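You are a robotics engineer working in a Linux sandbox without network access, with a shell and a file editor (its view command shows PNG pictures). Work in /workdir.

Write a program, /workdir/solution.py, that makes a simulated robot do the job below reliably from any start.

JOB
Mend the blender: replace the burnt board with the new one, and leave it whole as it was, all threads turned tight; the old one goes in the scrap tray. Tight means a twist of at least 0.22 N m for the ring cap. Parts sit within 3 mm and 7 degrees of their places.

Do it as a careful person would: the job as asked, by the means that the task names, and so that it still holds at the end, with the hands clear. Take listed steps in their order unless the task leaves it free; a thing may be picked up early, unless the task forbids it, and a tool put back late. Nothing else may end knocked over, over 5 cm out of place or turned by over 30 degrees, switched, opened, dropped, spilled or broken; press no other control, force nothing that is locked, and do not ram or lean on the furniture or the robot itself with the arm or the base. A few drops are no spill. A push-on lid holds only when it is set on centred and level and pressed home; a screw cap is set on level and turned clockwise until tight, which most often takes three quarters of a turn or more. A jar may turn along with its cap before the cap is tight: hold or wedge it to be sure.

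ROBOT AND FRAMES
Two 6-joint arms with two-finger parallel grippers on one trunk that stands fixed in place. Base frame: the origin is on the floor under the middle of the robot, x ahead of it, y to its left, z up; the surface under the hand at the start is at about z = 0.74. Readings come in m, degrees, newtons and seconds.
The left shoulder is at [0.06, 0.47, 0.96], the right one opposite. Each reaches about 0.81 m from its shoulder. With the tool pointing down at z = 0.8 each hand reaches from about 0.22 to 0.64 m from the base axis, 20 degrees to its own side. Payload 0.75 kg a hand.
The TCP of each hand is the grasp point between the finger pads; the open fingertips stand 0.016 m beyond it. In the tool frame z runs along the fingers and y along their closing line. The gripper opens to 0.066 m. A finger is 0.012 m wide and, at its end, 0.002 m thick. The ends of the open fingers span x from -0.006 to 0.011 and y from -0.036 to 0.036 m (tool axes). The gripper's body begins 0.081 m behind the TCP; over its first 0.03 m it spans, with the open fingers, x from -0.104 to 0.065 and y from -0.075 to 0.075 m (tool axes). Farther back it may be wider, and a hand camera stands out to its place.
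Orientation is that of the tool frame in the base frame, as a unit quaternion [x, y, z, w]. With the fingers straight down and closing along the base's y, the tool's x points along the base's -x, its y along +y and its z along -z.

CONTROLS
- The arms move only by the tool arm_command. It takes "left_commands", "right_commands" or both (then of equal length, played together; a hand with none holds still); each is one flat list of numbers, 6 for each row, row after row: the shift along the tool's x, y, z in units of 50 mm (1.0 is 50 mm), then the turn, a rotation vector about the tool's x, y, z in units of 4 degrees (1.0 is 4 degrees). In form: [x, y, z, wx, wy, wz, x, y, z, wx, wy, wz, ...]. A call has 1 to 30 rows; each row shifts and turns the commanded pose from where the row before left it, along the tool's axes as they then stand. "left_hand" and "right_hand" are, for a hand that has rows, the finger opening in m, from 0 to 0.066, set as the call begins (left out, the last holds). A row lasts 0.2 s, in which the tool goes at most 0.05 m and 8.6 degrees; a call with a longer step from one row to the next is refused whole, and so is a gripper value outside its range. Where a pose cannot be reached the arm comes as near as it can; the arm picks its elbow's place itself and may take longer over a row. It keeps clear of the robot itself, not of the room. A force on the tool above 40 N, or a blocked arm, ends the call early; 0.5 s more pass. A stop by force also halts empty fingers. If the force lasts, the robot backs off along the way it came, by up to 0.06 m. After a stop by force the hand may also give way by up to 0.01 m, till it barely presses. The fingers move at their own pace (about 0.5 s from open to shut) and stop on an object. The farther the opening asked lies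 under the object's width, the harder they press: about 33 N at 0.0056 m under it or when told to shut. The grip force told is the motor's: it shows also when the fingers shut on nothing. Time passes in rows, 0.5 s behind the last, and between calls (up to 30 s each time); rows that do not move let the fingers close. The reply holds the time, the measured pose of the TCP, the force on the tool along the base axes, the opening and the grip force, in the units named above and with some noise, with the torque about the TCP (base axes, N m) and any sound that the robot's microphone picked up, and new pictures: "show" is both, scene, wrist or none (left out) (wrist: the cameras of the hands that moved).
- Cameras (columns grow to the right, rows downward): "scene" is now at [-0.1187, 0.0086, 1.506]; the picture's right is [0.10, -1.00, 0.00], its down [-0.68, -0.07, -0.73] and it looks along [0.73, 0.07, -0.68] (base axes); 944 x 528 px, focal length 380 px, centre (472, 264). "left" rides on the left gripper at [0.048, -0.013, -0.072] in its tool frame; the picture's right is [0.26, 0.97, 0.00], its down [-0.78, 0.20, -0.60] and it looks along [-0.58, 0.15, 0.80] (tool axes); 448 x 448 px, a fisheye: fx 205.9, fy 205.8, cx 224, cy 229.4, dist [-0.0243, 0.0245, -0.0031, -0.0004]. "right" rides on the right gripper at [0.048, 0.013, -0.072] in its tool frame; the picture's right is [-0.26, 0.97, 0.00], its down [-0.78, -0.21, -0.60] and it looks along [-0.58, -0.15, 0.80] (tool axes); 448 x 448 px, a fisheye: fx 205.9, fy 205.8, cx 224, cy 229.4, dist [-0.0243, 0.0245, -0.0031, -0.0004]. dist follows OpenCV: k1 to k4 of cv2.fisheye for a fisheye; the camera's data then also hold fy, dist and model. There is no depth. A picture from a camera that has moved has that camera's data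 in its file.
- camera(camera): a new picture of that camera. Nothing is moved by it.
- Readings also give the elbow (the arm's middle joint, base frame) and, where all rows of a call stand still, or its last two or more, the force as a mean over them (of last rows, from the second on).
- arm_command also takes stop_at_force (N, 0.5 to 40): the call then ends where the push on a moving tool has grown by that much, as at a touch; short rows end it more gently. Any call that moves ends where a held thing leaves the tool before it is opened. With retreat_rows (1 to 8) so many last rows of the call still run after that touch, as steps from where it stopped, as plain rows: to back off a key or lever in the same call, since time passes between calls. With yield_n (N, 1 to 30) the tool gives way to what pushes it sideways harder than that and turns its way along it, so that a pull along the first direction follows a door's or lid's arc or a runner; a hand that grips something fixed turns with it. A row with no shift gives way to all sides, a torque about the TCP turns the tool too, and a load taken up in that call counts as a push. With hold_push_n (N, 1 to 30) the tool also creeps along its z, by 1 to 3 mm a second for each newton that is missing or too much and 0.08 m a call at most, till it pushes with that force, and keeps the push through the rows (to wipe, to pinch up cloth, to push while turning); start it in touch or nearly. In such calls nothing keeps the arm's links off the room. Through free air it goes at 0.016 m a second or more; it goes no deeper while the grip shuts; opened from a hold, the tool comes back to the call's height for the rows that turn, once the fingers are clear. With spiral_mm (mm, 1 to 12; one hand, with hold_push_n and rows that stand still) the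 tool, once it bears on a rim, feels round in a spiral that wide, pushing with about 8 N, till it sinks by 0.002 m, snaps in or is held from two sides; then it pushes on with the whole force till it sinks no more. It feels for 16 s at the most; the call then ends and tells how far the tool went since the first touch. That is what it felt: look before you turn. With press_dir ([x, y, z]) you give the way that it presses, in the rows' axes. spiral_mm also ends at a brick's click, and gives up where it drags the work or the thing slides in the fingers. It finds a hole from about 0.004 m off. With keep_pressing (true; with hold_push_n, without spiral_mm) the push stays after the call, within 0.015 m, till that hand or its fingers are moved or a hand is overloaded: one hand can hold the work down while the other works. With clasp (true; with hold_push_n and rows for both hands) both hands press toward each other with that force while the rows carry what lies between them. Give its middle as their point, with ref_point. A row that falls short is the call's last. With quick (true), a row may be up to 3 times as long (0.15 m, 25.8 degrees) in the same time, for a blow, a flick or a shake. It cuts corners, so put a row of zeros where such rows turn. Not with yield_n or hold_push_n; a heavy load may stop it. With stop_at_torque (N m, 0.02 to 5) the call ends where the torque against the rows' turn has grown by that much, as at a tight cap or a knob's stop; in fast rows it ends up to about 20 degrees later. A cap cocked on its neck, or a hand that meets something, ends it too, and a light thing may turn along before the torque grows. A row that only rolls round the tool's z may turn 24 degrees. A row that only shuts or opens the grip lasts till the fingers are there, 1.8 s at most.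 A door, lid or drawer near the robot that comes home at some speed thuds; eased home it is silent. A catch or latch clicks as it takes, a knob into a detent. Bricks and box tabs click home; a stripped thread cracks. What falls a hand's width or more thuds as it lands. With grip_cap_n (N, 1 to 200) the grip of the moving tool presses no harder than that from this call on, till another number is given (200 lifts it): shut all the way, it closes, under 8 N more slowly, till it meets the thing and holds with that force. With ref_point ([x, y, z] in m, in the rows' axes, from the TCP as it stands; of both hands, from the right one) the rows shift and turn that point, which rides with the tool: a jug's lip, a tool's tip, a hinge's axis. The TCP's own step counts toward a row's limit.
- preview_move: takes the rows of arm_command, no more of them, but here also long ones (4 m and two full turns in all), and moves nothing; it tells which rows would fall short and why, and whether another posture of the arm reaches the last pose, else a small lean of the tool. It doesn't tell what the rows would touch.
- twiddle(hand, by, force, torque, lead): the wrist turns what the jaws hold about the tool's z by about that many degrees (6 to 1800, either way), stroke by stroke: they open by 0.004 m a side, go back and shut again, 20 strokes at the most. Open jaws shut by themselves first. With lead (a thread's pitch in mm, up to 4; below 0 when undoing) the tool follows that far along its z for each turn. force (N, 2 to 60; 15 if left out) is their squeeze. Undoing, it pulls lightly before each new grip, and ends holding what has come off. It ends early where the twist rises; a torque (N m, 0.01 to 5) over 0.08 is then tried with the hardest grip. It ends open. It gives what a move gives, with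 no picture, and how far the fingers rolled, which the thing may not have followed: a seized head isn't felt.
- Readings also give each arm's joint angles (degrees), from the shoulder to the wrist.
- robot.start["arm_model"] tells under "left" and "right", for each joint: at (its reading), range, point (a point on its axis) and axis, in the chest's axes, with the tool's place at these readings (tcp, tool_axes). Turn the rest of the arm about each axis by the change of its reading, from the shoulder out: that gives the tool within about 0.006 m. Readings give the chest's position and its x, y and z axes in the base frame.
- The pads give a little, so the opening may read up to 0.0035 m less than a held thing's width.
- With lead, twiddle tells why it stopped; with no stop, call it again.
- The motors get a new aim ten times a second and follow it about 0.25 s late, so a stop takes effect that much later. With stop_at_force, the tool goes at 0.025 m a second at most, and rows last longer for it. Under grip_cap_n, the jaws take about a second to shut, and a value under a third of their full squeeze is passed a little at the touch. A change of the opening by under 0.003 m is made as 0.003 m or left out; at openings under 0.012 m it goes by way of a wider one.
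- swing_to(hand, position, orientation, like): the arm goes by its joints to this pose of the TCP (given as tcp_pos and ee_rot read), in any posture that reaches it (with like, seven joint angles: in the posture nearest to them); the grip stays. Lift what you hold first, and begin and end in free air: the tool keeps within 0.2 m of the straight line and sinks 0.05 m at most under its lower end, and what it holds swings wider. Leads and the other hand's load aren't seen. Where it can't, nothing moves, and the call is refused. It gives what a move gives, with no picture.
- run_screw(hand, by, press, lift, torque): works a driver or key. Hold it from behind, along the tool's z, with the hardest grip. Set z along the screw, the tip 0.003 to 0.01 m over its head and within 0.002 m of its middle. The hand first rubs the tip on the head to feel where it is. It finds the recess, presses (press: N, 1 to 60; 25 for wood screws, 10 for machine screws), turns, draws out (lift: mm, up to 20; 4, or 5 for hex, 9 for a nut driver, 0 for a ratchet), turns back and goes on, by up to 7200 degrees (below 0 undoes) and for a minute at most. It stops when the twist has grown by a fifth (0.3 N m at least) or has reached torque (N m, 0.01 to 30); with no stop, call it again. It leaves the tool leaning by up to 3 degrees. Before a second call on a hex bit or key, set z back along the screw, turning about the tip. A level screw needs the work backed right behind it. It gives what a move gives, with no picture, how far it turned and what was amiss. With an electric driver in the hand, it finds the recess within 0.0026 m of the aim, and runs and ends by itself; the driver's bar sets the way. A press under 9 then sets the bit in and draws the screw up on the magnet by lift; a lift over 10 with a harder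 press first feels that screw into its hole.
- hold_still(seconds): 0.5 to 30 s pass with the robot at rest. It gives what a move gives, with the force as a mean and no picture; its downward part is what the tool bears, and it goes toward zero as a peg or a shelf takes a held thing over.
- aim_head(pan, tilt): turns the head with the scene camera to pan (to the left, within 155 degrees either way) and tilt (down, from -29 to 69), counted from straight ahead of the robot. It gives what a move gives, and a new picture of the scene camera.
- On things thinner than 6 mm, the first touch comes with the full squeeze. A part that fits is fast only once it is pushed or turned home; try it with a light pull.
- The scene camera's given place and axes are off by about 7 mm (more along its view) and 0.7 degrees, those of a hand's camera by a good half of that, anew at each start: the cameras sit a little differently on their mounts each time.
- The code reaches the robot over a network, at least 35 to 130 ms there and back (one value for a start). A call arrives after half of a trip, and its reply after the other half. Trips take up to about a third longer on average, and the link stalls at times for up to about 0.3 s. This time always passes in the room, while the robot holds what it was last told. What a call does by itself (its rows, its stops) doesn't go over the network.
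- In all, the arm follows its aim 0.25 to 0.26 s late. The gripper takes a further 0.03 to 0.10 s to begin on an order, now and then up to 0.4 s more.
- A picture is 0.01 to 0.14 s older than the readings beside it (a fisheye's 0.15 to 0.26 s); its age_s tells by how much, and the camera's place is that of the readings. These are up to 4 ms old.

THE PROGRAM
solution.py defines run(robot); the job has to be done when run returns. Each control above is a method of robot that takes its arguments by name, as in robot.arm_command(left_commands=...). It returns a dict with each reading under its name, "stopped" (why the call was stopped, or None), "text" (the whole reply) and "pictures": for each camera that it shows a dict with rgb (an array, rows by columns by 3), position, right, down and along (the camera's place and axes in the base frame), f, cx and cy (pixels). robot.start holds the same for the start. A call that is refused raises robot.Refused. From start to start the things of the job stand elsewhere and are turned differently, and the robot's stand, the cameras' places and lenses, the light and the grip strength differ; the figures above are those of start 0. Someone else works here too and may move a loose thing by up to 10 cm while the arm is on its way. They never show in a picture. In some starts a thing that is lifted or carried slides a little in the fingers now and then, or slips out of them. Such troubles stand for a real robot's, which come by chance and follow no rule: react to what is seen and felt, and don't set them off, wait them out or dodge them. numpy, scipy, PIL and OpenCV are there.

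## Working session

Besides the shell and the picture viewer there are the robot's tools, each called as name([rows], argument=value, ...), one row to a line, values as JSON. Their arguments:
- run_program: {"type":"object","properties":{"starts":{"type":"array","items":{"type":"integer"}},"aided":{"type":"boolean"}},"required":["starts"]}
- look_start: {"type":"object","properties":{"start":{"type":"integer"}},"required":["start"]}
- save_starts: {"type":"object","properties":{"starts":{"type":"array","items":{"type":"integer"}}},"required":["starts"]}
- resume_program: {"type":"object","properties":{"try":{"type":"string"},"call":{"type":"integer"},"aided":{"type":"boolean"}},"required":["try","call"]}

Start 0 reads:
t: 0.0
left_tcp_pos: [0.3209, 0.7266, 1.1052]
left_ee_rot: [-0.001, 1.0, -0.012, -0.013]
left_wrist_force: [0.0, 0.3, 0.9]
left_wrist_torque: [-0.03, 0.02, 0.0]
left_grip_width: 0.0661
left_grip_force: 0.1
left_joint angles: [-44.5, 3.3, 0.0, 77.3, -0.1, 101.4, -44.4]
left_elbow: [0.1151, 0.5241, 1.256]
right_tcp_pos: [0.2674, -0.1132, 1.0952]
right_ee_rot: [-0.002, 1.0, -0.004, -0.003]
right_wrist_force: [0.7, -0.6, -0.1]
right_wrist_torque: [-0.04, 0.03, 0.01]
right_grip_width: 0.0661
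right_grip_force: 0.0
right_joint angles: [59.8, 11.8, 0.0, 68.0, 0.0, 100.9, 59.6]
right_elbow: [0.12, -0.367, 1.242]
chest position: [-0.0002, -0.0001, 0.9599]
chest axes: [[1.0, 0.0004, 0.0], [-0.0004, 1.0, 0.0], [0.0, 0.0, 1.0]]
head pan, tilt: [5.6, 43.2]
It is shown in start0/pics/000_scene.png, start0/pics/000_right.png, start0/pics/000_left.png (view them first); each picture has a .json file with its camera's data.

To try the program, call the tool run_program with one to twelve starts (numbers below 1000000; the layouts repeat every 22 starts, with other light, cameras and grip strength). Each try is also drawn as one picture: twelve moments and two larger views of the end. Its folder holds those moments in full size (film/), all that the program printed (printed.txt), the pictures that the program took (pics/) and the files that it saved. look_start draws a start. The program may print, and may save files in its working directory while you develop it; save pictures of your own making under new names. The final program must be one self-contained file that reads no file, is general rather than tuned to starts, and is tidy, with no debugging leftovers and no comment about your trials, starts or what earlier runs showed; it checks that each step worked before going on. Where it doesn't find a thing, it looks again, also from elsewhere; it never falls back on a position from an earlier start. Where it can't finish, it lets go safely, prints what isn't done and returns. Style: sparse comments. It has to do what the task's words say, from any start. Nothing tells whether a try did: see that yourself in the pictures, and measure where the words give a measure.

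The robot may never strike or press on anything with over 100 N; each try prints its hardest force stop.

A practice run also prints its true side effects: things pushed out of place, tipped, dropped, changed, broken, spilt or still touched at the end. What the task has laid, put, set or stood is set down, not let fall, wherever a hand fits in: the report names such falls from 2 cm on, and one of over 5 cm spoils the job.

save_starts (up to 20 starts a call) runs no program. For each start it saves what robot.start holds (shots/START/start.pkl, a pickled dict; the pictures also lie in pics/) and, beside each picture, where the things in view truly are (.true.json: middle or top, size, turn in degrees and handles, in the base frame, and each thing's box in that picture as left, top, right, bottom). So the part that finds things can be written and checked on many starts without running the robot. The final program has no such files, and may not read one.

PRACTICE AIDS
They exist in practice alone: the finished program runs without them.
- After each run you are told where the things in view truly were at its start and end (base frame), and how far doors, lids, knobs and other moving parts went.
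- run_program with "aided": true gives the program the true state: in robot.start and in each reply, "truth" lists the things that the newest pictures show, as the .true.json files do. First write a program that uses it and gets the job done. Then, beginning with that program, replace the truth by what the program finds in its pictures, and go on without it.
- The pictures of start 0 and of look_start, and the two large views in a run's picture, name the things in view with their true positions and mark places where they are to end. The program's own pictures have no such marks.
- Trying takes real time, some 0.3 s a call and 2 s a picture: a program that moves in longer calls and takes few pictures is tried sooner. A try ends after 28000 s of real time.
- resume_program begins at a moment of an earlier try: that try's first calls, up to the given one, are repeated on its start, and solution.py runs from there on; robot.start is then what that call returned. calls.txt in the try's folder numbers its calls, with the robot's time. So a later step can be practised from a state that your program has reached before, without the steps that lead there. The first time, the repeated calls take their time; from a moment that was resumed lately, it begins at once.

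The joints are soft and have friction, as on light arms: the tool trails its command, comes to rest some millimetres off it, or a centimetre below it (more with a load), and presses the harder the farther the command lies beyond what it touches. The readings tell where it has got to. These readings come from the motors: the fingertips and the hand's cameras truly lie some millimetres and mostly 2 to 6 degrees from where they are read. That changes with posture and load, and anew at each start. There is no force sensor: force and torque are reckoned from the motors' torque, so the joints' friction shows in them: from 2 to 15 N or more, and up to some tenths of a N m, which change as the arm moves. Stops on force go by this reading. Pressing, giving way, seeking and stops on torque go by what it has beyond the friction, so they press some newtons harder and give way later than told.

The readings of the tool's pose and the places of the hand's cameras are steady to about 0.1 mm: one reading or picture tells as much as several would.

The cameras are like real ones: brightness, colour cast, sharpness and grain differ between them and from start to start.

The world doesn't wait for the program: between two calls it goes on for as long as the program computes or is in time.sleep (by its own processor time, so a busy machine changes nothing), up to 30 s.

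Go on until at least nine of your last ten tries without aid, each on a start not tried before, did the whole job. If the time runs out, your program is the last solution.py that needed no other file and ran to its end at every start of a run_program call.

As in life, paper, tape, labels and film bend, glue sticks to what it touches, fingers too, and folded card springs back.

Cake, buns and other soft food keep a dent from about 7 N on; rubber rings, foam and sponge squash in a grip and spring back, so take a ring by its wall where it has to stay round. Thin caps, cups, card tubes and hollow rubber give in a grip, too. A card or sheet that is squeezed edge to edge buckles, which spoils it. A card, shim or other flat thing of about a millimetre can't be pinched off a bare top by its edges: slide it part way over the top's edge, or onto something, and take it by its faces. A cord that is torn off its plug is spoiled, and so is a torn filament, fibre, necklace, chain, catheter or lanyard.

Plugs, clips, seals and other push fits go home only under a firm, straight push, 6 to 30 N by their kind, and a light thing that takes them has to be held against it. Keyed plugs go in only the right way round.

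```bash
cd /workdir; ls -laR . | head -50; cat start0/pics/*.json; nproc; free -g; python3 -c "import sys,cv2,numpy,scipy;print(sys.version,cv2.__version__,numpy.__version__,scipy.__version__)"
```

```text
.:
total 16
drwxr-xr-x  4 agent agent 4096 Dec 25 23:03 .
drwxr-xr-x 22 root  root  4096 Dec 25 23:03 ..
drwxr-xr-x  2 agent agent 4096 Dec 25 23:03 pics
drwxr-xr-x  3 agent agent 4096 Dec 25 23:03 start0

./pics:
total 8
drwxr-xr-x 2 agent agent 4096 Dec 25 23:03 .
drwxr-xr-x 4 agent agent 4096 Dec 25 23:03 ..

./start0:
total 12
drwxr-xr-x 3 agent agent 4096 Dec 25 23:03 .
drwxr-xr-x 4 agent agent 4096 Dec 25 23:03 ..
drwxr-xr-x 2 agent agent 4096 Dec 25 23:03 pics

./start0/pics:
total 1220
drwxr-xr-x 2 agent agent   4096 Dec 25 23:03 .
drwxr-xr-x 3 agent agent   4096 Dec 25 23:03 ..
-rw-r--r-- 1 agent agent    274 Jan  1  1970 000_left.json
-rw-r--r-- 1 agent agent 242694 Jan  1  1970 000_left.png
-rw-r--r-- 1 agent agent    278 Jan  1  1970 000_right.json
-rw-r--r-- 1 agent agent 260590 Jan  1  1970 000_right.png
-rw-r--r-- 1 agent agent    198 Jan  1  1970 000_scene.json
-rw-r--r-- 1 agent agent 720215 Jan  1  1970 000_scene.png
{"position": [0.2752, 0.7157, 1.1799], "right": [-0.2579, 0.9661, -0.017], "down": [0.7902, 0.221, 0.5716], "along": [0.5559, 0.134, -0.8203], "f": 205.9, "cx": 224.0, "cy": 229.4, "fy": 205.8, "dist": [-0.0243, 0.0245, -0.0031, -0.0004], "model": "fisheye", "age_s": 0.193}{"position": [0.2196, -0.0994, 1.168], "right": [0.2526, 0.9675, -0.0103], "down": [0.7792, -0.1971, 0.5949], "along": [0.5735, -0.1582, -0.8037], "f": 205.9, "cx": 224.0, "cy": 229.4, "fy": 205.8, "dist": [-0.0243, 0.0245, -0.0031, -0.0004], "model": "fisheye", "age_s": 0.177}{"position": [-0.1187, 0.0086, 1.506], "right": [0.0975, -0.9952, 0.0], "down": [-0.6812, -0.0667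, -0.7291], "along": [0.7256, 0.0711, -0.6844], "f": 379.5, "cx": 472.0, "cy": 264.0, "age_s": 0.108}2
               total        used        free      shared  buff/cache   available
Mem:               3           0           3           0           0           3
Swap:              0           0           0
3.13.15 (main, Aug  5 2026, 12:25:43) [GCC 15.3.0] 4.12.0 2.3.5 1.16.1
```

View /workdir/start0/pics/000_scene.png

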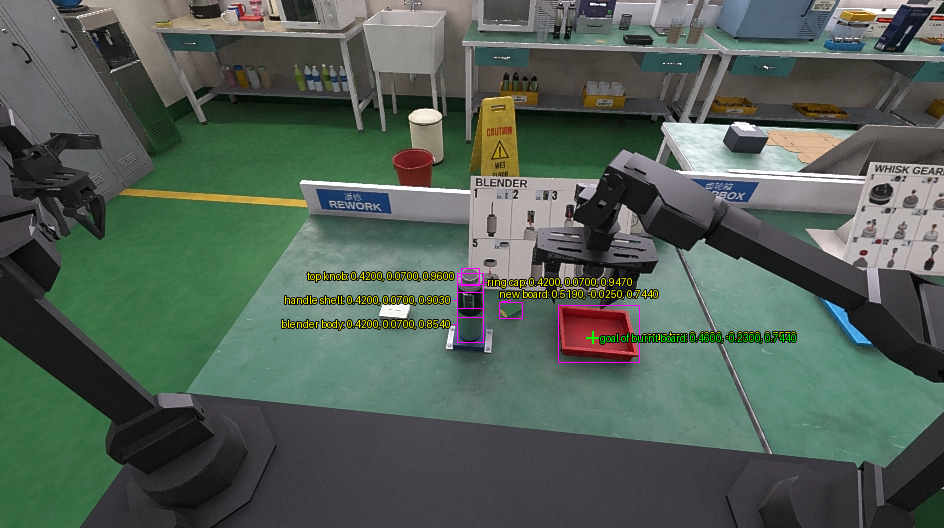

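View /workdir/start0/pics/000_right.png

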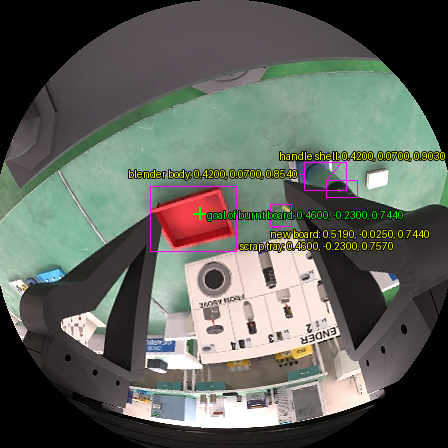

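View /workdir/start0/pics/000_left.png

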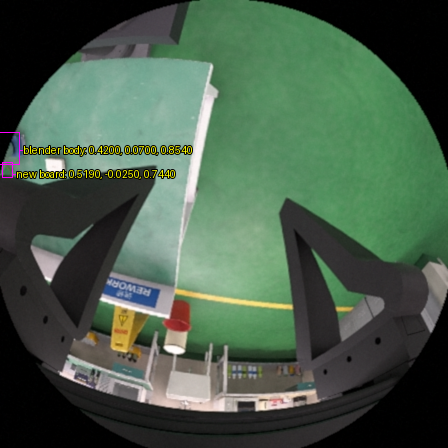

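save_starts(starts=[0,1,2,3,4,5,6,7,8,9,10,11,12,13,14,15,16,17,18,19])

```text
shots/0: start.pkl, pics/000_scene.true.json, pics/000_right.true.json, pics/000_left.true.json
shots/1: start.pkl, pics/000_scene.true.json, pics/000_right.true.json, pics/000_left.true.json
shots/2: start.pkl, pics/000_scene.true.json, pics/000_right.true.json, pics/000_left.true.json
shots/3: start.pkl, pics/000_scene.true.json, pics/000_right.true.json, pics/000_left.true.json
shots/4: start.pkl, pics/000_scene.true.json, pics/000_right.true.json, pics/000_left.true.json
shots/5: start.pkl, pics/000_scene.true.json, pics/000_right.true.json, pics/000_left.true.json
shots/6: start.pkl, pics/000_scene.true.json, pics/000_right.true.json, pics/000_left.true.json
shots/7: start.pkl, pics/000_scene.true.json, pics/000_right.true.json, pics/000_left.true.json
shots/8: start.pkl, pics/000_scene.true.json, pics/000_right.true.json, pics/000_left.true.json
shots/9: start.pkl, pics/000_scene.true.json, pics/000_right.true.json, pics/000_left.true.json
shots/10: start.pkl, pics/000_scene.true.json, pics/000_right.true.json, pics/000_left.true.json
shots/11: start.pkl, pics/000_scene.true.json, pics/000_right.true.json, pics/000_left.true.json
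shots/12: start.pkl, pics/000_scene.true.json, pics/000_right.true.json, pics/000_left.true.json
shots/13: start.pkl, pics/000_scene.true.json, pics/000_right.true.json, pics/000_left.true.json
shots/14: start.pkl, pics/000_scene.true.json, pics/000_right.true.json, pics/000_left.true.json
shots/15: start.pkl, pics/000_scene.true.json, pics/000_right.true.json, pics/000_left.true.json
shots/16: start.pkl, pics/000_scene.true.json, pics/000_right.true.json, pics/000_left.true.json
shots/17: start.pkl, pics/000_scene.true.json, pics/000_right.true.json, pics/000_left.true.json
shots/18: start.pkl, pics/000_scene.true.json, pics/000_right.true.json, pics/000_left.true.json
shots/19: start.pkl, pics/000_scene.true.json, pics/000_right.true.json, pics/000_left.true.json
```

look_start(start=1)

```text
t: 0.0
left_tcp_pos: [0.3032, 0.1837, 1.0959]
left_ee_rot: [0.0, 1.0, 0.004, -0.003]
left_wrist_force: [-1.3, -0.5, 0.7]
left_wrist_torque: [-0.01, 0.01, 0.02]
left_grip_width: 0.066
left_grip_force: 0.1
left_joint angles: [49.6, 4.0, 0.0, 78.2, 0.1, 98.3, 49.6]
left_elbow: [0.1119, 0.4091, 1.2549]
right_tcp_pos: [0.2765, -0.0871, 1.0944]
right_ee_rot: [-0.001, 1.0, -0.006, -0.003]
right_wrist_force: [-0.3, -0.6, 0.1]
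right_wrist_torque: [0.02, 0.01, 0.01]
right_grip_width: 0.066
right_grip_force: 0.1
right_joint angles: [60.5, 18.3, 0.0, 58.6, 0.1, 103.9, 60.4]
right_elbow: [0.1338, -0.339, 1.226]
chest position: [-0.0002, 0.0, 0.9601]
chest axes: [[1.0, 0.0, 0.0], [0.0, 1.0, 0.0], [0.0, 0.0, 1.0]]
head pan, tilt: [-0.4, 51.4]
pictures: runs/002_start1/pics/000_scene.png, runs/002_start1/pics/000_right.png, runs/002_start1/pics/000_left.png
```

```bash
cd /workdir; cat shots/0/pics/000_scene.true.json; echo; python3 -c "
import pickle
d=pickle.load(open('shots/0/start.pkl','rb'))
for k,v in d.items():
    if k!='pictures': print(k, v)
    else:
        for c,p in v.items(): print(c,{a:b for a,b in p.items() if a!='rgb'})
"
```

```text
{"time_s": 0.0, "things": [{"name": "new board", "centre": [0.519, -0.025, 0.744], "size": [0.03, 0.01, 0.052], "yaw": 36.0, "tilt": 86, "foot_top_z": [0.737, 0.751], "box": [499, 302, 522, 318]}, {"name": "handle shell", "centre": [0.42, 0.07, 0.903], "size": [0.056, 0.055, 0.075], "yaw": -90.0, "tilt": 0, "foot_top_z": [0.866, 0.941], "box": [457, 284, 483, 317]}, {"name": "ring cap", "centre": [0.42, 0.07, 0.947], "size": [0.05, 0.05, 0.012], "yaw": -90.0, "tilt": 0, "foot_top_z": [0.941, 0.953], "box": [457, 273, 483, 292]}, {"name": "top knob", "centre": [0.42, 0.07, 0.96], "size": [0.038, 0.038, 0.013], "yaw": -90.0, "tilt": 0, "foot_top_z": [0.954, 0.967], "box": [461, 268, 479, 285]}, {"name": "scrap tray", "top": [0.46, -0.23, 0.744], "size": [0.15, 0.11], "yaw": -90.0}, {"name": "blender body", "centre": [0.42, 0.07, 0.854], "size": [0.057, 0.057, 0.217], "yaw": -90.0, "tilt": 0, "foot_top_z": [0.746, 0.963], "box": [457, 308, 483, 342]}, {"name": "scrap tray", "centre": [0.46, -0.23, 0.757], "size": [0.16, 0.12, 0.035], "yaw": -90.0, "tilt":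 0, "foot_top_z": [0.74, 0.775], "box": [558, 305, 639, 362]}]}
stopped None
text t: 0.0
left_tcp_pos: [0.3209, 0.7266, 1.1052]
left_ee_rot: [-0.001, 1.0, -0.012, -0.013]
left_wrist_force: [0.0, 0.3, 0.9]
left_wrist_torque: [-0.03, 0.02, 0.0]
left_grip_width: 0.0661
left_grip_force: 0.1
left_joint angles: [-44.5, 3.3, 0.0, 77.3, -0.1, 101.4, -44.4]
left_elbow: [0.1151, 0.5241, 1.256]
right_tcp_pos: [0.2674, -0.1132, 1.0952]
right_ee_rot: [-0.002, 1.0, -0.004, -0.003]
right_wrist_force: [0.7, -0.6, -0.1]
right_wrist_torque: [-0.04, 0.03, 0.01]
right_grip_width: 0.0661
right_grip_force: 0.0
right_joint angles: [59.8, 11.8, 0.0, 68.0, 0.0, 100.9, 59.6]
right_elbow: [0.12, -0.367, 1.242]
chest position: [-0.0002, -0.0001, 0.9599]
chest axes: [[1.0, 0.0004, 0.0], [-0.0004, 1.0, 0.0], [0.0, 0.0, 1.0]]
head pan, tilt: [5.6, 43.2]
t 0.0
left_tcp_pos [0.3209, 0.7266, 1.1052]
left_ee_rot [-0.001, 1.0, -0.012, -0.013]
left_wrist_force [0.0, 0.3, 0.9]
left_wrist_torque [-0.03, 0.02, 0.0]
left_grip_width 0.0661
left_grip_force 0.1
left_joint angles [-44.5, 3.3, 0.0, 77.3, -0.1, 101.4, -44.4]
left_elbow [0.1151, 0.5241, 1.256]
right_tcp_pos [0.2674, -0.1132, 1.0952]
right_ee_rot [-0.002, 1.0, -0.004, -0.003]
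right_wrist_force [0.7, -0.6, -0.1]
right_wrist_torque [-0.04, 0.03, 0.01]
right_grip_width 0.0661
right_grip_force 0.0
right_joint angles [59.8, 11.8, 0.0, 68.0, 0.0, 100.9, 59.6]
right_elbow [0.12, -0.367, 1.242]
chest position [-0.0002, -0.0001, 0.9599]
chest axes [[1.0, 0.0004, 0.0], [-0.0004, 1.0, 0.0], [0.0, 0.0, 1.0]]
head pan, tilt [5.6, 43.2]
scene {'position': array([-0.1187,  0.0086,  1.506 ]), 'right': array([ 0.0975, -0.9952,  0.    ]), 'down': array([-0.6812, -0.0667, -0.7291]), 'along': array([ 0.7256,  0.0711, -0.6844]), 'f': 379.5, 'cx': 472.0, 'cy': 264.0, 'age_s': 0.108}
right {'position': array([ 0.2196, -0.0994,  1.168 ]), 'right': array([ 0.2526,  0.9675, -0.0103]), 'down': array([ 0.7792, -0.1971,  0.5949]), 'along': array([ 0.5735, -0.1582, -0.8037]), 'f': 205.9, 'cx': 224.0, 'cy': 229.4, 'fy': 205.8, 'dist': array([-0.0243,  0.0245, -0.0031, -0.0004]), 'model': 'fisheye', 'age_s': 0.177}
left {'position': array([0.2752, 0.7157, 1.1799]), 'right': array([-0.2579,  0.9661, -0.017 ]), 'down': array([0.7902, 0.221 , 0.5716]), 'along': array([ 0.5559,  0.134 , -0.8203]), 'f': 205.9, 'cx': 224.0, 'cy': 229.4, 'fy': 205.8, 'dist': array([-0.0243,  0.0245, -0.0031, -0.0004]), 'model': 'fisheye', 'age_s': 0.193}
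arm_model {'left': {'at': [-44.46, 3.34, 0.0, 77.31, -0.08, 101.37, -44.43], 'range': [[-175.0, 175.0], [-104.0, 70.0], [0.0, 0.0], [2.0, 178.0], [-175.0, 175.0], [-105.0, 126.0], [-175.0, 175.0]], 'point': [[0.06, 0.47, -0.0481], [0.06, 0.47, 0.0], [0.06, 0.47, 0.0], [0.1149, 0.5239, 0.296], [0.2558, 0.6621, 0.3285], [0.3262, 0.7312, 0.3447], [0.3235, 0.7287, 0.24]], 'axis': [[0.0, 0.0, -1.0], [-0.7004, 0.7137, 0.0], [0.0, 0.0, 0.0], [-0.7004, 0.7137, 0.0], [-0.7043, -0.6911, -0.1623], [-0.7006, 0.7136, 0.0013], [0.0261, 0.0238, 0.9994]], 'slides': [False, False, False, False, False, False, False], 'tcp': [0.3211, 0.7265, 0.1451], 'tool_axes': [[-0.9997, -0.0013, 0.0254], [-0.0019, 0.9997, -0.0237], [-0.0253, -0.0238, -0.9994]]}, 'right': {'at': [59.84, 11.78, 0.0, 67.97, 0.03, 100.85, 59.61], 'range': [[-175.0, 175.0], [-104.0, 70.0], [0.0, 0.0], [2.0, 178.0], [-175.0, 175.0], [-105.0, 126.0], [-175.0, 175.0]], 'point': [[0.06, -0.47, -0.048], [0.06, -0.47, 0.0], [0.06, -0.47, 0.0], [0.1201, -0.3666, 0.2815], [0.2189, -0.1965, 0.3171], [0.2684, -0.1114, 0.3349], [0.2678, -0.1123, 0.2302]], 'axis': [[0.0, 0.0, 1.0], [-0.8646, 0.5024, 0.0], [0.0, 0.0, 0.0], [-0.8646, 0.5024, 0.0], [0.4944, 0.8508, 0.1779], [-0.8647, 0.5023, 0.0005], [-0.0058, -0.0089, -0.9999]], 'slides': [False, False, False, False, False, False, False], 'tcp': [0.2673, -0.1132, 0.1352], 'tool_axes': [[-1.0, -0.0033, 0.005], [-0.0034, 1.0, -0.0089], [-0.005, -0.0089, -0.9999]]}}
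```

View /workdir/runs/002_start1/pics/000_scene.png

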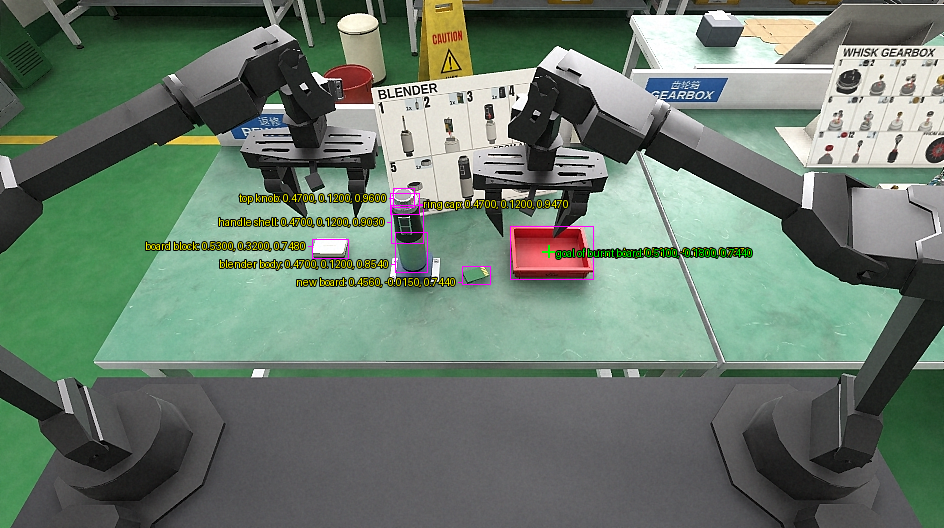

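```bash
cd /workdir; python3 -c "
import json,glob,pickle
for s in range(20):
    seen={}
    for c in ['scene','left','right']:
        for t in json.load(open(f'shots/{s}/pics/000_{c}.true.json'))['things']:
            if 'centre' in t: seen[t['name']]=t
    d=pickle.load(open(f'shots/{s}/start.pkl','rb'))
    print(s,d['left_tcp_pos'],d['right_tcp_pos'],d['head pan, tilt'],d['chest position'],d['chest axes'][0], d['pictures']['scene']['position'], d['pictures']['scene']['f'])
    for n,t in sorted(seen.items()): print('    ',n,t['centre'],t['size'],t['yaw'],t['tilt'],t['foot_top_z'])
"
```

```text
0 [0.3209, 0.7266, 1.1052] [0.2674, -0.1132, 1.0952] [5.6, 43.2] [-0.0002, -0.0001, 0.9599] [1.0, 0.0004, 0.0] [-0.1187  0.0086  1.506 ] 379.5
     blender body [0.42, 0.07, 0.854] [0.057, 0.057, 0.217] -90.0 0 [0.746, 0.963]
     handle shell [0.42, 0.07, 0.903] [0.056, 0.055, 0.075] -90.0 0 [0.866, 0.941]
     new board [0.519, -0.025, 0.744] [0.03, 0.01, 0.052] 36.0 86 [0.737, 0.751]
     ring cap [0.42, 0.07, 0.947] [0.05, 0.05, 0.012] -90.0 0 [0.941, 0.953]
     scrap tray [0.46, -0.23, 0.757] [0.16, 0.12, 0.035] -90.0 0 [0.74, 0.775]
     top knob [0.42, 0.07, 0.96] [0.038, 0.038, 0.013] -90.0 0 [0.954, 0.967]
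1 [0.3032, 0.1837, 1.0959] [0.2765, -0.0871, 1.0944] [-0.4, 51.4] [-0.0002, 0.0, 0.9601] [1.0, 0.0, 0.0] [-1.2620e-01 -5.0000e-04  1.4939e+00] 427.6
     blender body [0.47, 0.12, 0.854] [0.057, 0.057, 0.217] -90.0 0 [0.746, 0.963]
     board block [0.53, 0.32, 0.748] [0.07, 0.044, 0.017] -90.0 0 [0.74, 0.757]
     handle shell [0.47, 0.12, 0.903] [0.056, 0.055, 0.075] -90.0 0 [0.866, 0.941]
     new board [0.456, -0.015, 0.744] [0.03, 0.01, 0.052] -156.0 86 [0.737, 0.751]
     ring cap [0.47, 0.12, 0.947] [0.05, 0.05, 0.012] -90.0 0 [0.941, 0.953]
     scrap tray [0.51, -0.18, 0.757] [0.16, 0.12, 0.035] -90.0 0 [0.74, 0.775]
     top knob [0.47, 0.12, 0.96] [0.038, 0.038, 0.013] -90.0 0 [0.954, 0.967]
2 [0.2814, 0.2158, 1.1549] [0.3004, -0.4704, 1.1587] [14.8, 57.0] [-0.0, 0.0, 0.9601] [1.0, 0.0, 0.0] [-0.1351  0.0189  1.4862] 415.9
     blender body [0.47, 0.17, 0.854] [0.057, 0.057, 0.217] -90.0 0 [0.746, 0.963]
     handle shell [0.47, 0.17, 0.903] [0.056, 0.055, 0.075] -90.0 0 [0.866, 0.941]
     new board [0.625, 0.343, 0.744] [0.03, 0.01, 0.052] 22.0 86 [0.737, 0.751]
     ring cap [0.47, 0.17, 0.947] [0.05, 0.05, 0.012] -90.0 0 [0.941, 0.953]
     top knob [0.47, 0.17, 0.96] [0.038, 0.038, 0.013] -90.0 0 [0.954, 0.967]
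3 [0.2945, 0.1979, 1.096] [0.2874, -0.0404, 1.0932] [0.7, 37.3] [0.0001, 0.0, 0.96] [1.0, 0.0, 0.0] [-1.1380e-01  1.1000e-03  1.5155e+00] 373.4
     blender body [0.52, 0.17, 0.854] [0.057, 0.057, 0.217] -90.0 0 [0.746, 0.963]
     handle shell [0.52, 0.17, 0.903] [0.056, 0.055, 0.075] -90.0 0 [0.866, 0.941]
     new board [0.637, 0.375, 0.744] [0.03, 0.01, 0.052] 8.0 86 [0.737, 0.751]
     ring cap [0.52, 0.17, 0.947] [0.05, 0.05, 0.012] -90.0 0 [0.941, 0.953]
     scrap tray [0.56, -0.13, 0.757] [0.16, 0.12, 0.035] -90.0 0 [0.74, 0.775]
     top knob [0.52, 0.17, 0.96] [0.038, 0.038, 0.013] -90.0 0 [0.954, 0.967]
4 [0.2892, 0.2052, 1.1476] [0.3004, -0.4703, 1.1583] [-3.1, 32.2] [0.0001, 0.0001, 0.9601] [1.0, 0.0, 0.0] [-0.1107 -0.0052  1.5239] 343.2
     blender body [0.52, 0.17, 0.854] [0.057, 0.057, 0.217] -90.0 0 [0.746, 0.963]
     handle shell [0.52, 0.17, 0.903] [0.056, 0.055, 0.075] -90.0 0 [0.866, 0.941]
     new board [0.637, 0.351, 0.75] [0.03, 0.01, 0.052] -114.0 101 [0.74, 0.76]
     ring cap [0.52, 0.17, 0.947] [0.05, 0.05, 0.012] -90.0 0 [0.941, 0.953]
     top knob [0.52, 0.17, 0.96] [0.038, 0.038, 0.013] -90.0 0 [0.954, 0.967]
5 [0.3081, 0.1757, 1.0957] [0.2877, -0.0385, 1.094] [15.6, 58.0] [-0.0003, 0.0, 0.9604] [1.0, 0.0, 0.0] [-0.1365  0.0197  1.485 ] 372.2
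     blender body [0.47, 0.12, 0.854] [0.057, 0.057, 0.217] -90.0 0 [0.746, 0.963]
     board block [0.53, 0.32, 0.748] [0.07, 0.044, 0.017] -90.0 0 [0.74, 0.757]
     handle shell [0.47, 0.12, 0.903] [0.056, 0.055, 0.075] -90.0 0 [0.866, 0.941]
     new board [0.654, 0.311, 0.744] [0.03, 0.01, 0.052] 85.0 86 [0.737, 0.751]
     ring cap [0.47, 0.12, 0.947] [0.05, 0.05, 0.012] -90.0 0 [0.941, 0.953]
     scrap tray [0.51, -0.18, 0.757] [0.16, 0.12, 0.035] -90.0 0 [0.74, 0.775]
     top knob [0.47, 0.12, 0.96] [0.038, 0.038, 0.013] -90.0 0 [0.954, 0.967]
6 [0.3032, 0.1834, 1.0959] [0.2785, -0.0822, 1.0945] [15.9, 55.4] [0.0001, 0.0001, 0.9598] [1.0, 0.0, 0.0] [-0.1336  0.021   1.4884] 364.1
     blender body [0.42, 0.12, 0.854] [0.057, 0.057, 0.217] -90.0 0 [0.746, 0.963]
     board block [0.48, 0.32, 0.748] [0.07, 0.044, 0.017] -90.0 0 [0.74, 0.757]
     handle shell [0.42, 0.12, 0.903] [0.056, 0.055, 0.075] -90.0 0 [0.866, 0.941]
     new board [0.481, 0.225, 0.744] [0.03, 0.01, 0.052] 4.0 86 [0.737, 0.751]
     ring cap [0.42, 0.12, 0.947] [0.05, 0.05, 0.012] -90.0 0 [0.941, 0.953]
     scrap tray [0.46, -0.18, 0.757] [0.16, 0.12, 0.035] -90.0 0 [0.74, 0.775]
     top knob [0.42, 0.12, 0.96] [0.038, 0.038, 0.013] -90.0 0 [0.954, 0.967]
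7 [0.3244, 0.2647, 1.1251] [0.2786, -0.0824, 1.0945] [2.7, 53.9] [0.0, 0.0001, 0.9601] [1.0, 0.0, 0.0] [-0.1291  0.0037  1.4905] 371.8
     blender body [0.42, 0.12, 0.854] [0.057, 0.057, 0.217] -90.0 0 [0.746, 0.963]
     board block [0.48, 0.32, 0.748] [0.07, 0.044, 0.017] -90.0 0 [0.74, 0.757]
     handle shell [0.42, 0.12, 0.903] [0.056, 0.055, 0.075] -90.0 0 [0.866, 0.941]
     new board [0.534, 0.157, 0.744] [0.03, 0.01, 0.052] -180.0 86 [0.737, 0.751]
     ring cap [0.42, 0.12, 0.947] [0.05, 0.05, 0.012] -90.0 0 [0.941, 0.953]
     scrap tray [0.46, -0.18, 0.757] [0.16, 0.12, 0.035] -90.0 0 [0.74, 0.775]
     top knob [0.42, 0.12, 0.96] [0.038, 0.038, 0.013] -90.0 0 [0.954, 0.967]
8 [0.3867, 0.3617, 1.0963] [0.3006, -0.4695, 1.158] [6.6, 36.0] [0.0002, 0.0001, 0.9602] [1.0, 0.0, 0.0] [-0.1135  0.0108  1.5175] 414.7
     blender body [0.52, 0.17, 0.854] [0.057, 0.057, 0.217] -90.0 0 [0.746, 0.963]
     board block [0.58, 0.37, 0.748] [0.07, 0.044, 0.017] -90.0 0 [0.74, 0.757]
     handle shell [0.52, 0.17, 0.903] [0.056, 0.055, 0.075] -90.0 0 [0.866, 0.941]
     new board [0.441, 0.385, 0.744] [0.03, 0.01, 0.052] 62.0 86 [0.737, 0.751]
     ring cap [0.52, 0.17, 0.947] [0.05, 0.05, 0.012] -90.0 0 [0.941, 0.953]
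     top knob [0.52, 0.17, 0.96] [0.038, 0.038, 0.013] -90.0 0 [0.954, 0.967]
9 [0.3113, 0.1702, 1.0955] [0.276, -0.0899, 1.0952] [-3.8, 41.0] [-0.0, -0.0001, 0.9599] [1.0, 0.0004, 0.0] [-0.1167 -0.0061  1.5094] 320.6
     blender body [0.47, 0.07, 0.854] [0.057, 0.057, 0.217] -90.0 0 [0.746, 0.963]
     board block [0.53, 0.27, 0.748] [0.07, 0.044, 0.017] -90.0 0 [0.74, 0.757]
     handle shell [0.47, 0.07, 0.903] [0.056, 0.055, 0.075] -90.0 0 [0.866, 0.941]
     new board [0.51, 0.174, 0.744] [0.03, 0.01, 0.052] -121.0 86 [0.737, 0.751]
     ring cap [0.47, 0.07, 0.947] [0.05, 0.05, 0.012] -90.0 0 [0.941, 0.953]
     scrap tray [0.51, -0.23, 0.757] [0.16, 0.12, 0.035] -90.0 0 [0.74, 0.775]
     top knob [0.47, 0.07, 0.96] [0.038, 0.038, 0.013] -90.0 0 [0.954, 0.967]
10 [0.369, 0.326, 1.0958] [0.3004, -0.4704, 1.1581] [17.2, 51.8] [0.0, -0.0001, 0.9601] [1.0, 0.0, 0.0] [-0.1302  0.0238  1.4934] 437.3
     blender body [0.47, 0.17, 0.854] [0.057, 0.057, 0.217] -90.0 0 [0.746, 0.963]
     board block [0.53, 0.37, 0.748] [0.07, 0.044, 0.017] -90.0 0 [0.74, 0.757]
     handle shell [0.47, 0.17, 0.903] [0.056, 0.055, 0.075] -90.0 0 [0.866, 0.941]
     new board [0.354, 0.262, 0.744] [0.03, 0.01, 0.052] -95.0 86 [0.737, 0.751]
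     ring cap [0.47, 0.17, 0.947] [0.05, 0.05, 0.012] -90.0 0 [0.941, 0.953]
     top knob [0.47, 0.17, 0.96] [0.038, 0.038, 0.013] -90.0 0 [0.954, 0.967]
11 [0.3606, 0.3395, 1.0966] [0.2864, -0.0458, 1.0945] [17.5, 53.7] [0.0002, -0.0, 0.96] [1.0, 0.0004, 0.0] [-0.1324  0.0234  1.4907] 322.6
     blender body [0.47, 0.17, 0.854] [0.057, 0.057, 0.217] -90.0 0 [0.746, 0.963]
     board block [0.53, 0.37, 0.748] [0.07, 0.044, 0.017] -90.0 0 [0.74, 0.757]
     handle shell [0.47, 0.17, 0.903] [0.056, 0.055, 0.075] -90.0 0 [0.866, 0.941]
     new board [0.39, 0.204, 0.744] [0.03, 0.01, 0.052] 148.0 86 [0.737, 0.751]
     ring cap [0.47, 0.17, 0.947] [0.05, 0.05, 0.012] -90.0 0 [0.941, 0.953]
     scrap tray [0.51, -0.13, 0.757] [0.16, 0.12, 0.035] -90.0 0 [0.74, 0.775]
     top knob [0.47, 0.17, 0.96] [0.038, 0.038, 0.013] -90.0 0 [0.954, 0.967]
12 [0.2971, 0.3427, 1.1669] [0.3009, -0.4701, 1.1582] [26.8, 40.8] [-0.0, -0.0001, 0.9599] [1.0, 0.0, 0.0] [-0.1261  0.0408  1.5097] 324.2
     blender body [0.42, 0.22, 0.854] [0.057, 0.057, 0.217] -90.0 0 [0.746, 0.963]
     handle shell [0.42, 0.22, 0.903] [0.056, 0.055, 0.075] -90.0 0 [0.866, 0.941]
     new board [0.395, 0.411, 0.744] [0.03, 0.01, 0.052] 113.0 86 [0.737, 0.751]
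     ring cap [0.42, 0.22, 0.947] [0.05, 0.05, 0.012] -90.0 0 [0.941, 0.953]
     top knob [0.42, 0.22, 0.96] [0.038, 0.038, 0.013] -90.0 0 [0.954, 0.967]
13 [0.3334, 0.253, 1.0955] [0.2771, -0.0853, 1.095] [13.7, 59.7] [-0.0, 0.0001, 0.96] [1.0, 0.0, 0.0] [-0.1379  0.0168  1.4829] 376.9
     blender body [0.42, 0.12, 0.854] [0.057, 0.057, 0.217] -90.0 0 [0.746, 0.963]
     board block [0.48, 0.32, 0.748] [0.07, 0.044, 0.017] -90.0 0 [0.74, 0.757]
     handle shell [0.42, 0.12, 0.903] [0.056, 0.055, 0.075] -90.0 0 [0.866, 0.941]
     new board [0.515, 0.181, 0.744] [0.03, 0.01, 0.052] -76.0 86 [0.737, 0.751]
     ring cap [0.42, 0.12, 0.947] [0.05, 0.05, 0.012] -90.0 0 [0.941, 0.953]
     scrap tray [0.46, -0.18, 0.757] [0.16, 0.12, 0.035] -90.0 0 [0.74, 0.775]
     top knob [0.42, 0.12, 0.96] [0.038, 0.038, 0.013] -90.0 0 [0.954, 0.967]
14 [0.3125, 0.1667, 1.0954] [0.2831, -0.0664, 1.0949] [-10.6, 50.8] [-0.0, -0.0001, 0.9599] [1.0, 0.0, 0.0] [-0.1269 -0.015   1.4947] 385.9
     blender body [0.47, 0.12, 0.854] [0.057, 0.057, 0.217] -90.0 0 [0.746, 0.963]
     board block [0.53, 0.32, 0.748] [0.07, 0.044, 0.017] -90.0 0 [0.74, 0.757]
     handle shell [0.47, 0.12, 0.903] [0.056, 0.055, 0.075] -90.0 0 [0.866, 0.941]
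     new board [0.604, 0.15, 0.744] [0.03, 0.01, 0.052] -30.0 86 [0.737, 0.751]
     ring cap [0.47, 0.12, 0.947] [0.05, 0.05, 0.012] -90.0 0 [0.941, 0.953]
     scrap tray [0.51, -0.18, 0.757] [0.16, 0.12, 0.035] -90.0 0 [0.74, 0.775]
     top knob [0.47, 0.12, 0.96] [0.038, 0.038, 0.013] -90.0 0 [0.954, 0.967]
15 [0.2818, 0.2151, 1.1581] [0.2842, -0.0586, 1.1171] [-19.4, 50.7] [0.0001, 0.0001, 0.9599] [1.0, 0.0, 0.0] [-0.13   -0.0271  1.495 ] 352.6
     blender body [0.42, 0.12, 0.854] [0.057, 0.057, 0.217] -90.0 0 [0.746, 0.963]
     handle shell [0.42, 0.12, 0.903] [0.056, 0.055, 0.075] -90.0 0 [0.866, 0.941]
     new board [0.301, 0.239, 0.744] [0.03, 0.01, 0.052] -10.0 86 [0.737, 0.751]
     ring cap [0.42, 0.12, 0.947] [0.05, 0.05, 0.012] -90.0 0 [0.941, 0.953]
     scrap tray [0.46, -0.18, 0.757] [0.16, 0.12, 0.035] -90.0 0 [0.74, 0.775]
     top knob [0.42, 0.12, 0.96] [0.038, 0.038, 0.013] -90.0 0 [0.954, 0.967]
16 [0.3157, 0.2745, 1.1268] [0.3005, -0.4694, 1.1579] [12.1, 40.4] [-0.0001, 0.0, 0.9598] [1.0, 0.0, 0.0] [-0.1181  0.0191  1.5104] 356.5
     blender body [0.42, 0.17, 0.854] [0.057, 0.057, 0.217] -90.0 0 [0.746, 0.963]
     board block [0.48, 0.37, 0.748] [0.07, 0.044, 0.017] -90.0 0 [0.74, 0.757]
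     handle shell [0.42, 0.17, 0.903] [0.056, 0.055, 0.075] -90.0 0 [0.866, 0.941]
     new board [0.612, 0.379, 0.744] [0.03, 0.01, 0.052] -126.0 86 [0.737, 0.751]
     ring cap [0.42, 0.17, 0.947] [0.05, 0.05, 0.012] -90.0 0 [0.941, 0.953]
     top knob [0.42, 0.17, 0.96] [0.038, 0.038, 0.013] -90.0 0 [0.954, 0.967]
17 [0.3073, 0.1773, 1.1222] [0.2774, -0.0841, 1.0939] [-12.8, 54.6] [-0.0001, -0.0, 0.9599] [1.0, 0.0004, 0.0] [-0.1289 -0.0178  1.4854] 321.0
     blender body [0.37, 0.12, 0.854] [0.057, 0.057, 0.217] -90.0 0 [0.746, 0.963]
     board block [0.43, 0.32, 0.748] [0.07, 0.044, 0.017] -90.0 0 [0.74, 0.757]
     handle shell [0.37, 0.12, 0.903] [0.056, 0.055, 0.075] -90.0 0 [0.866, 0.941]
     new board [0.364, -0.015, 0.744] [0.03, 0.01, 0.052] 169.0 86 [0.737, 0.751]
     ring cap [0.37, 0.12, 0.947] [0.05, 0.05, 0.012] -90.0 0 [0.941, 0.953]
     scrap tray [0.41, -0.18, 0.757] [0.16, 0.12, 0.035] -90.0 0 [0.74, 0.775]
     top knob [0.37, 0.12, 0.96] [0.038, 0.038, 0.013] -90.0 0 [0.954, 0.967]
18 [0.276, 0.2228, 1.1532] [0.2816, -0.0706, 1.0942] [8.8, 57.3] [-0.0001, -0.0, 0.9601] [1.0, 0.0, 0.0] [-0.1338  0.0114  1.486 ] 343.2
     blender body [0.47, 0.12, 0.854] [0.057, 0.057, 0.217] -90.0 0 [0.746, 0.963]
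     handle shell [0.47, 0.12, 0.903] [0.056, 0.055, 0.075] -90.0 0 [0.866, 0.941]
     new board [0.576, 0.235, 0.744] [0.03, 0.01, 0.052] -101.0 86 [0.737, 0.751]
     ring cap [0.47, 0.12, 0.947] [0.05, 0.05, 0.012] -90.0 0 [0.941, 0.953]
     scrap tray [0.51, -0.18, 0.757] [0.16, 0.12, 0.035] -90.0 0 [0.74, 0.775]
     top knob [0.47, 0.12, 0.96] [0.038, 0.038, 0.013] -90.0 0 [0.954, 0.967]
19 [0.3174, 0.1575, 1.0949] [0.2832, -0.0645, 1.0944] [11.1, 57.3] [-0.0001, -0.0001, 0.9599] [1.0, 0.0, 0.0] [-0.1343  0.0143  1.4859] 332.6
     blender body [0.47, 0.07, 0.854] [0.057, 0.057, 0.217] -90.0 0 [0.746, 0.963]
     board block [0.53, 0.27, 0.748] [0.07, 0.044, 0.017] -90.0 0 [0.74, 0.757]
     handle shell [0.47, 0.07, 0.903] [0.056, 0.055, 0.075] -90.0 0 [0.866, 0.941]
     new board [0.471, 0.189, 0.744] [0.03, 0.01, 0.052] 127.0 86 [0.737, 0.751]
     ring cap [0.47, 0.07, 0.947] [0.05, 0.05, 0.012] -90.0 0 [0.941, 0.953]
     top knob [0.47, 0.07, 0.96] [0.038, 0.038, 0.013] -90.0 0 [0.954, 0.967]
```

```bash
cd /workdir; python3 -c "
from PIL import Image
for k in range(3):
    W=Image.new('RGB',(944*2,528*4))
    for i in range(8):
        s=k*8+i
        if s<20: W.paste(Image.open(f'shots/{s}/pics/000_scene.png'),((i%2)*944,(i//2)*528))
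    W.save(f'/tmp/m{k}.png')
"
```

```text
(no output)
```

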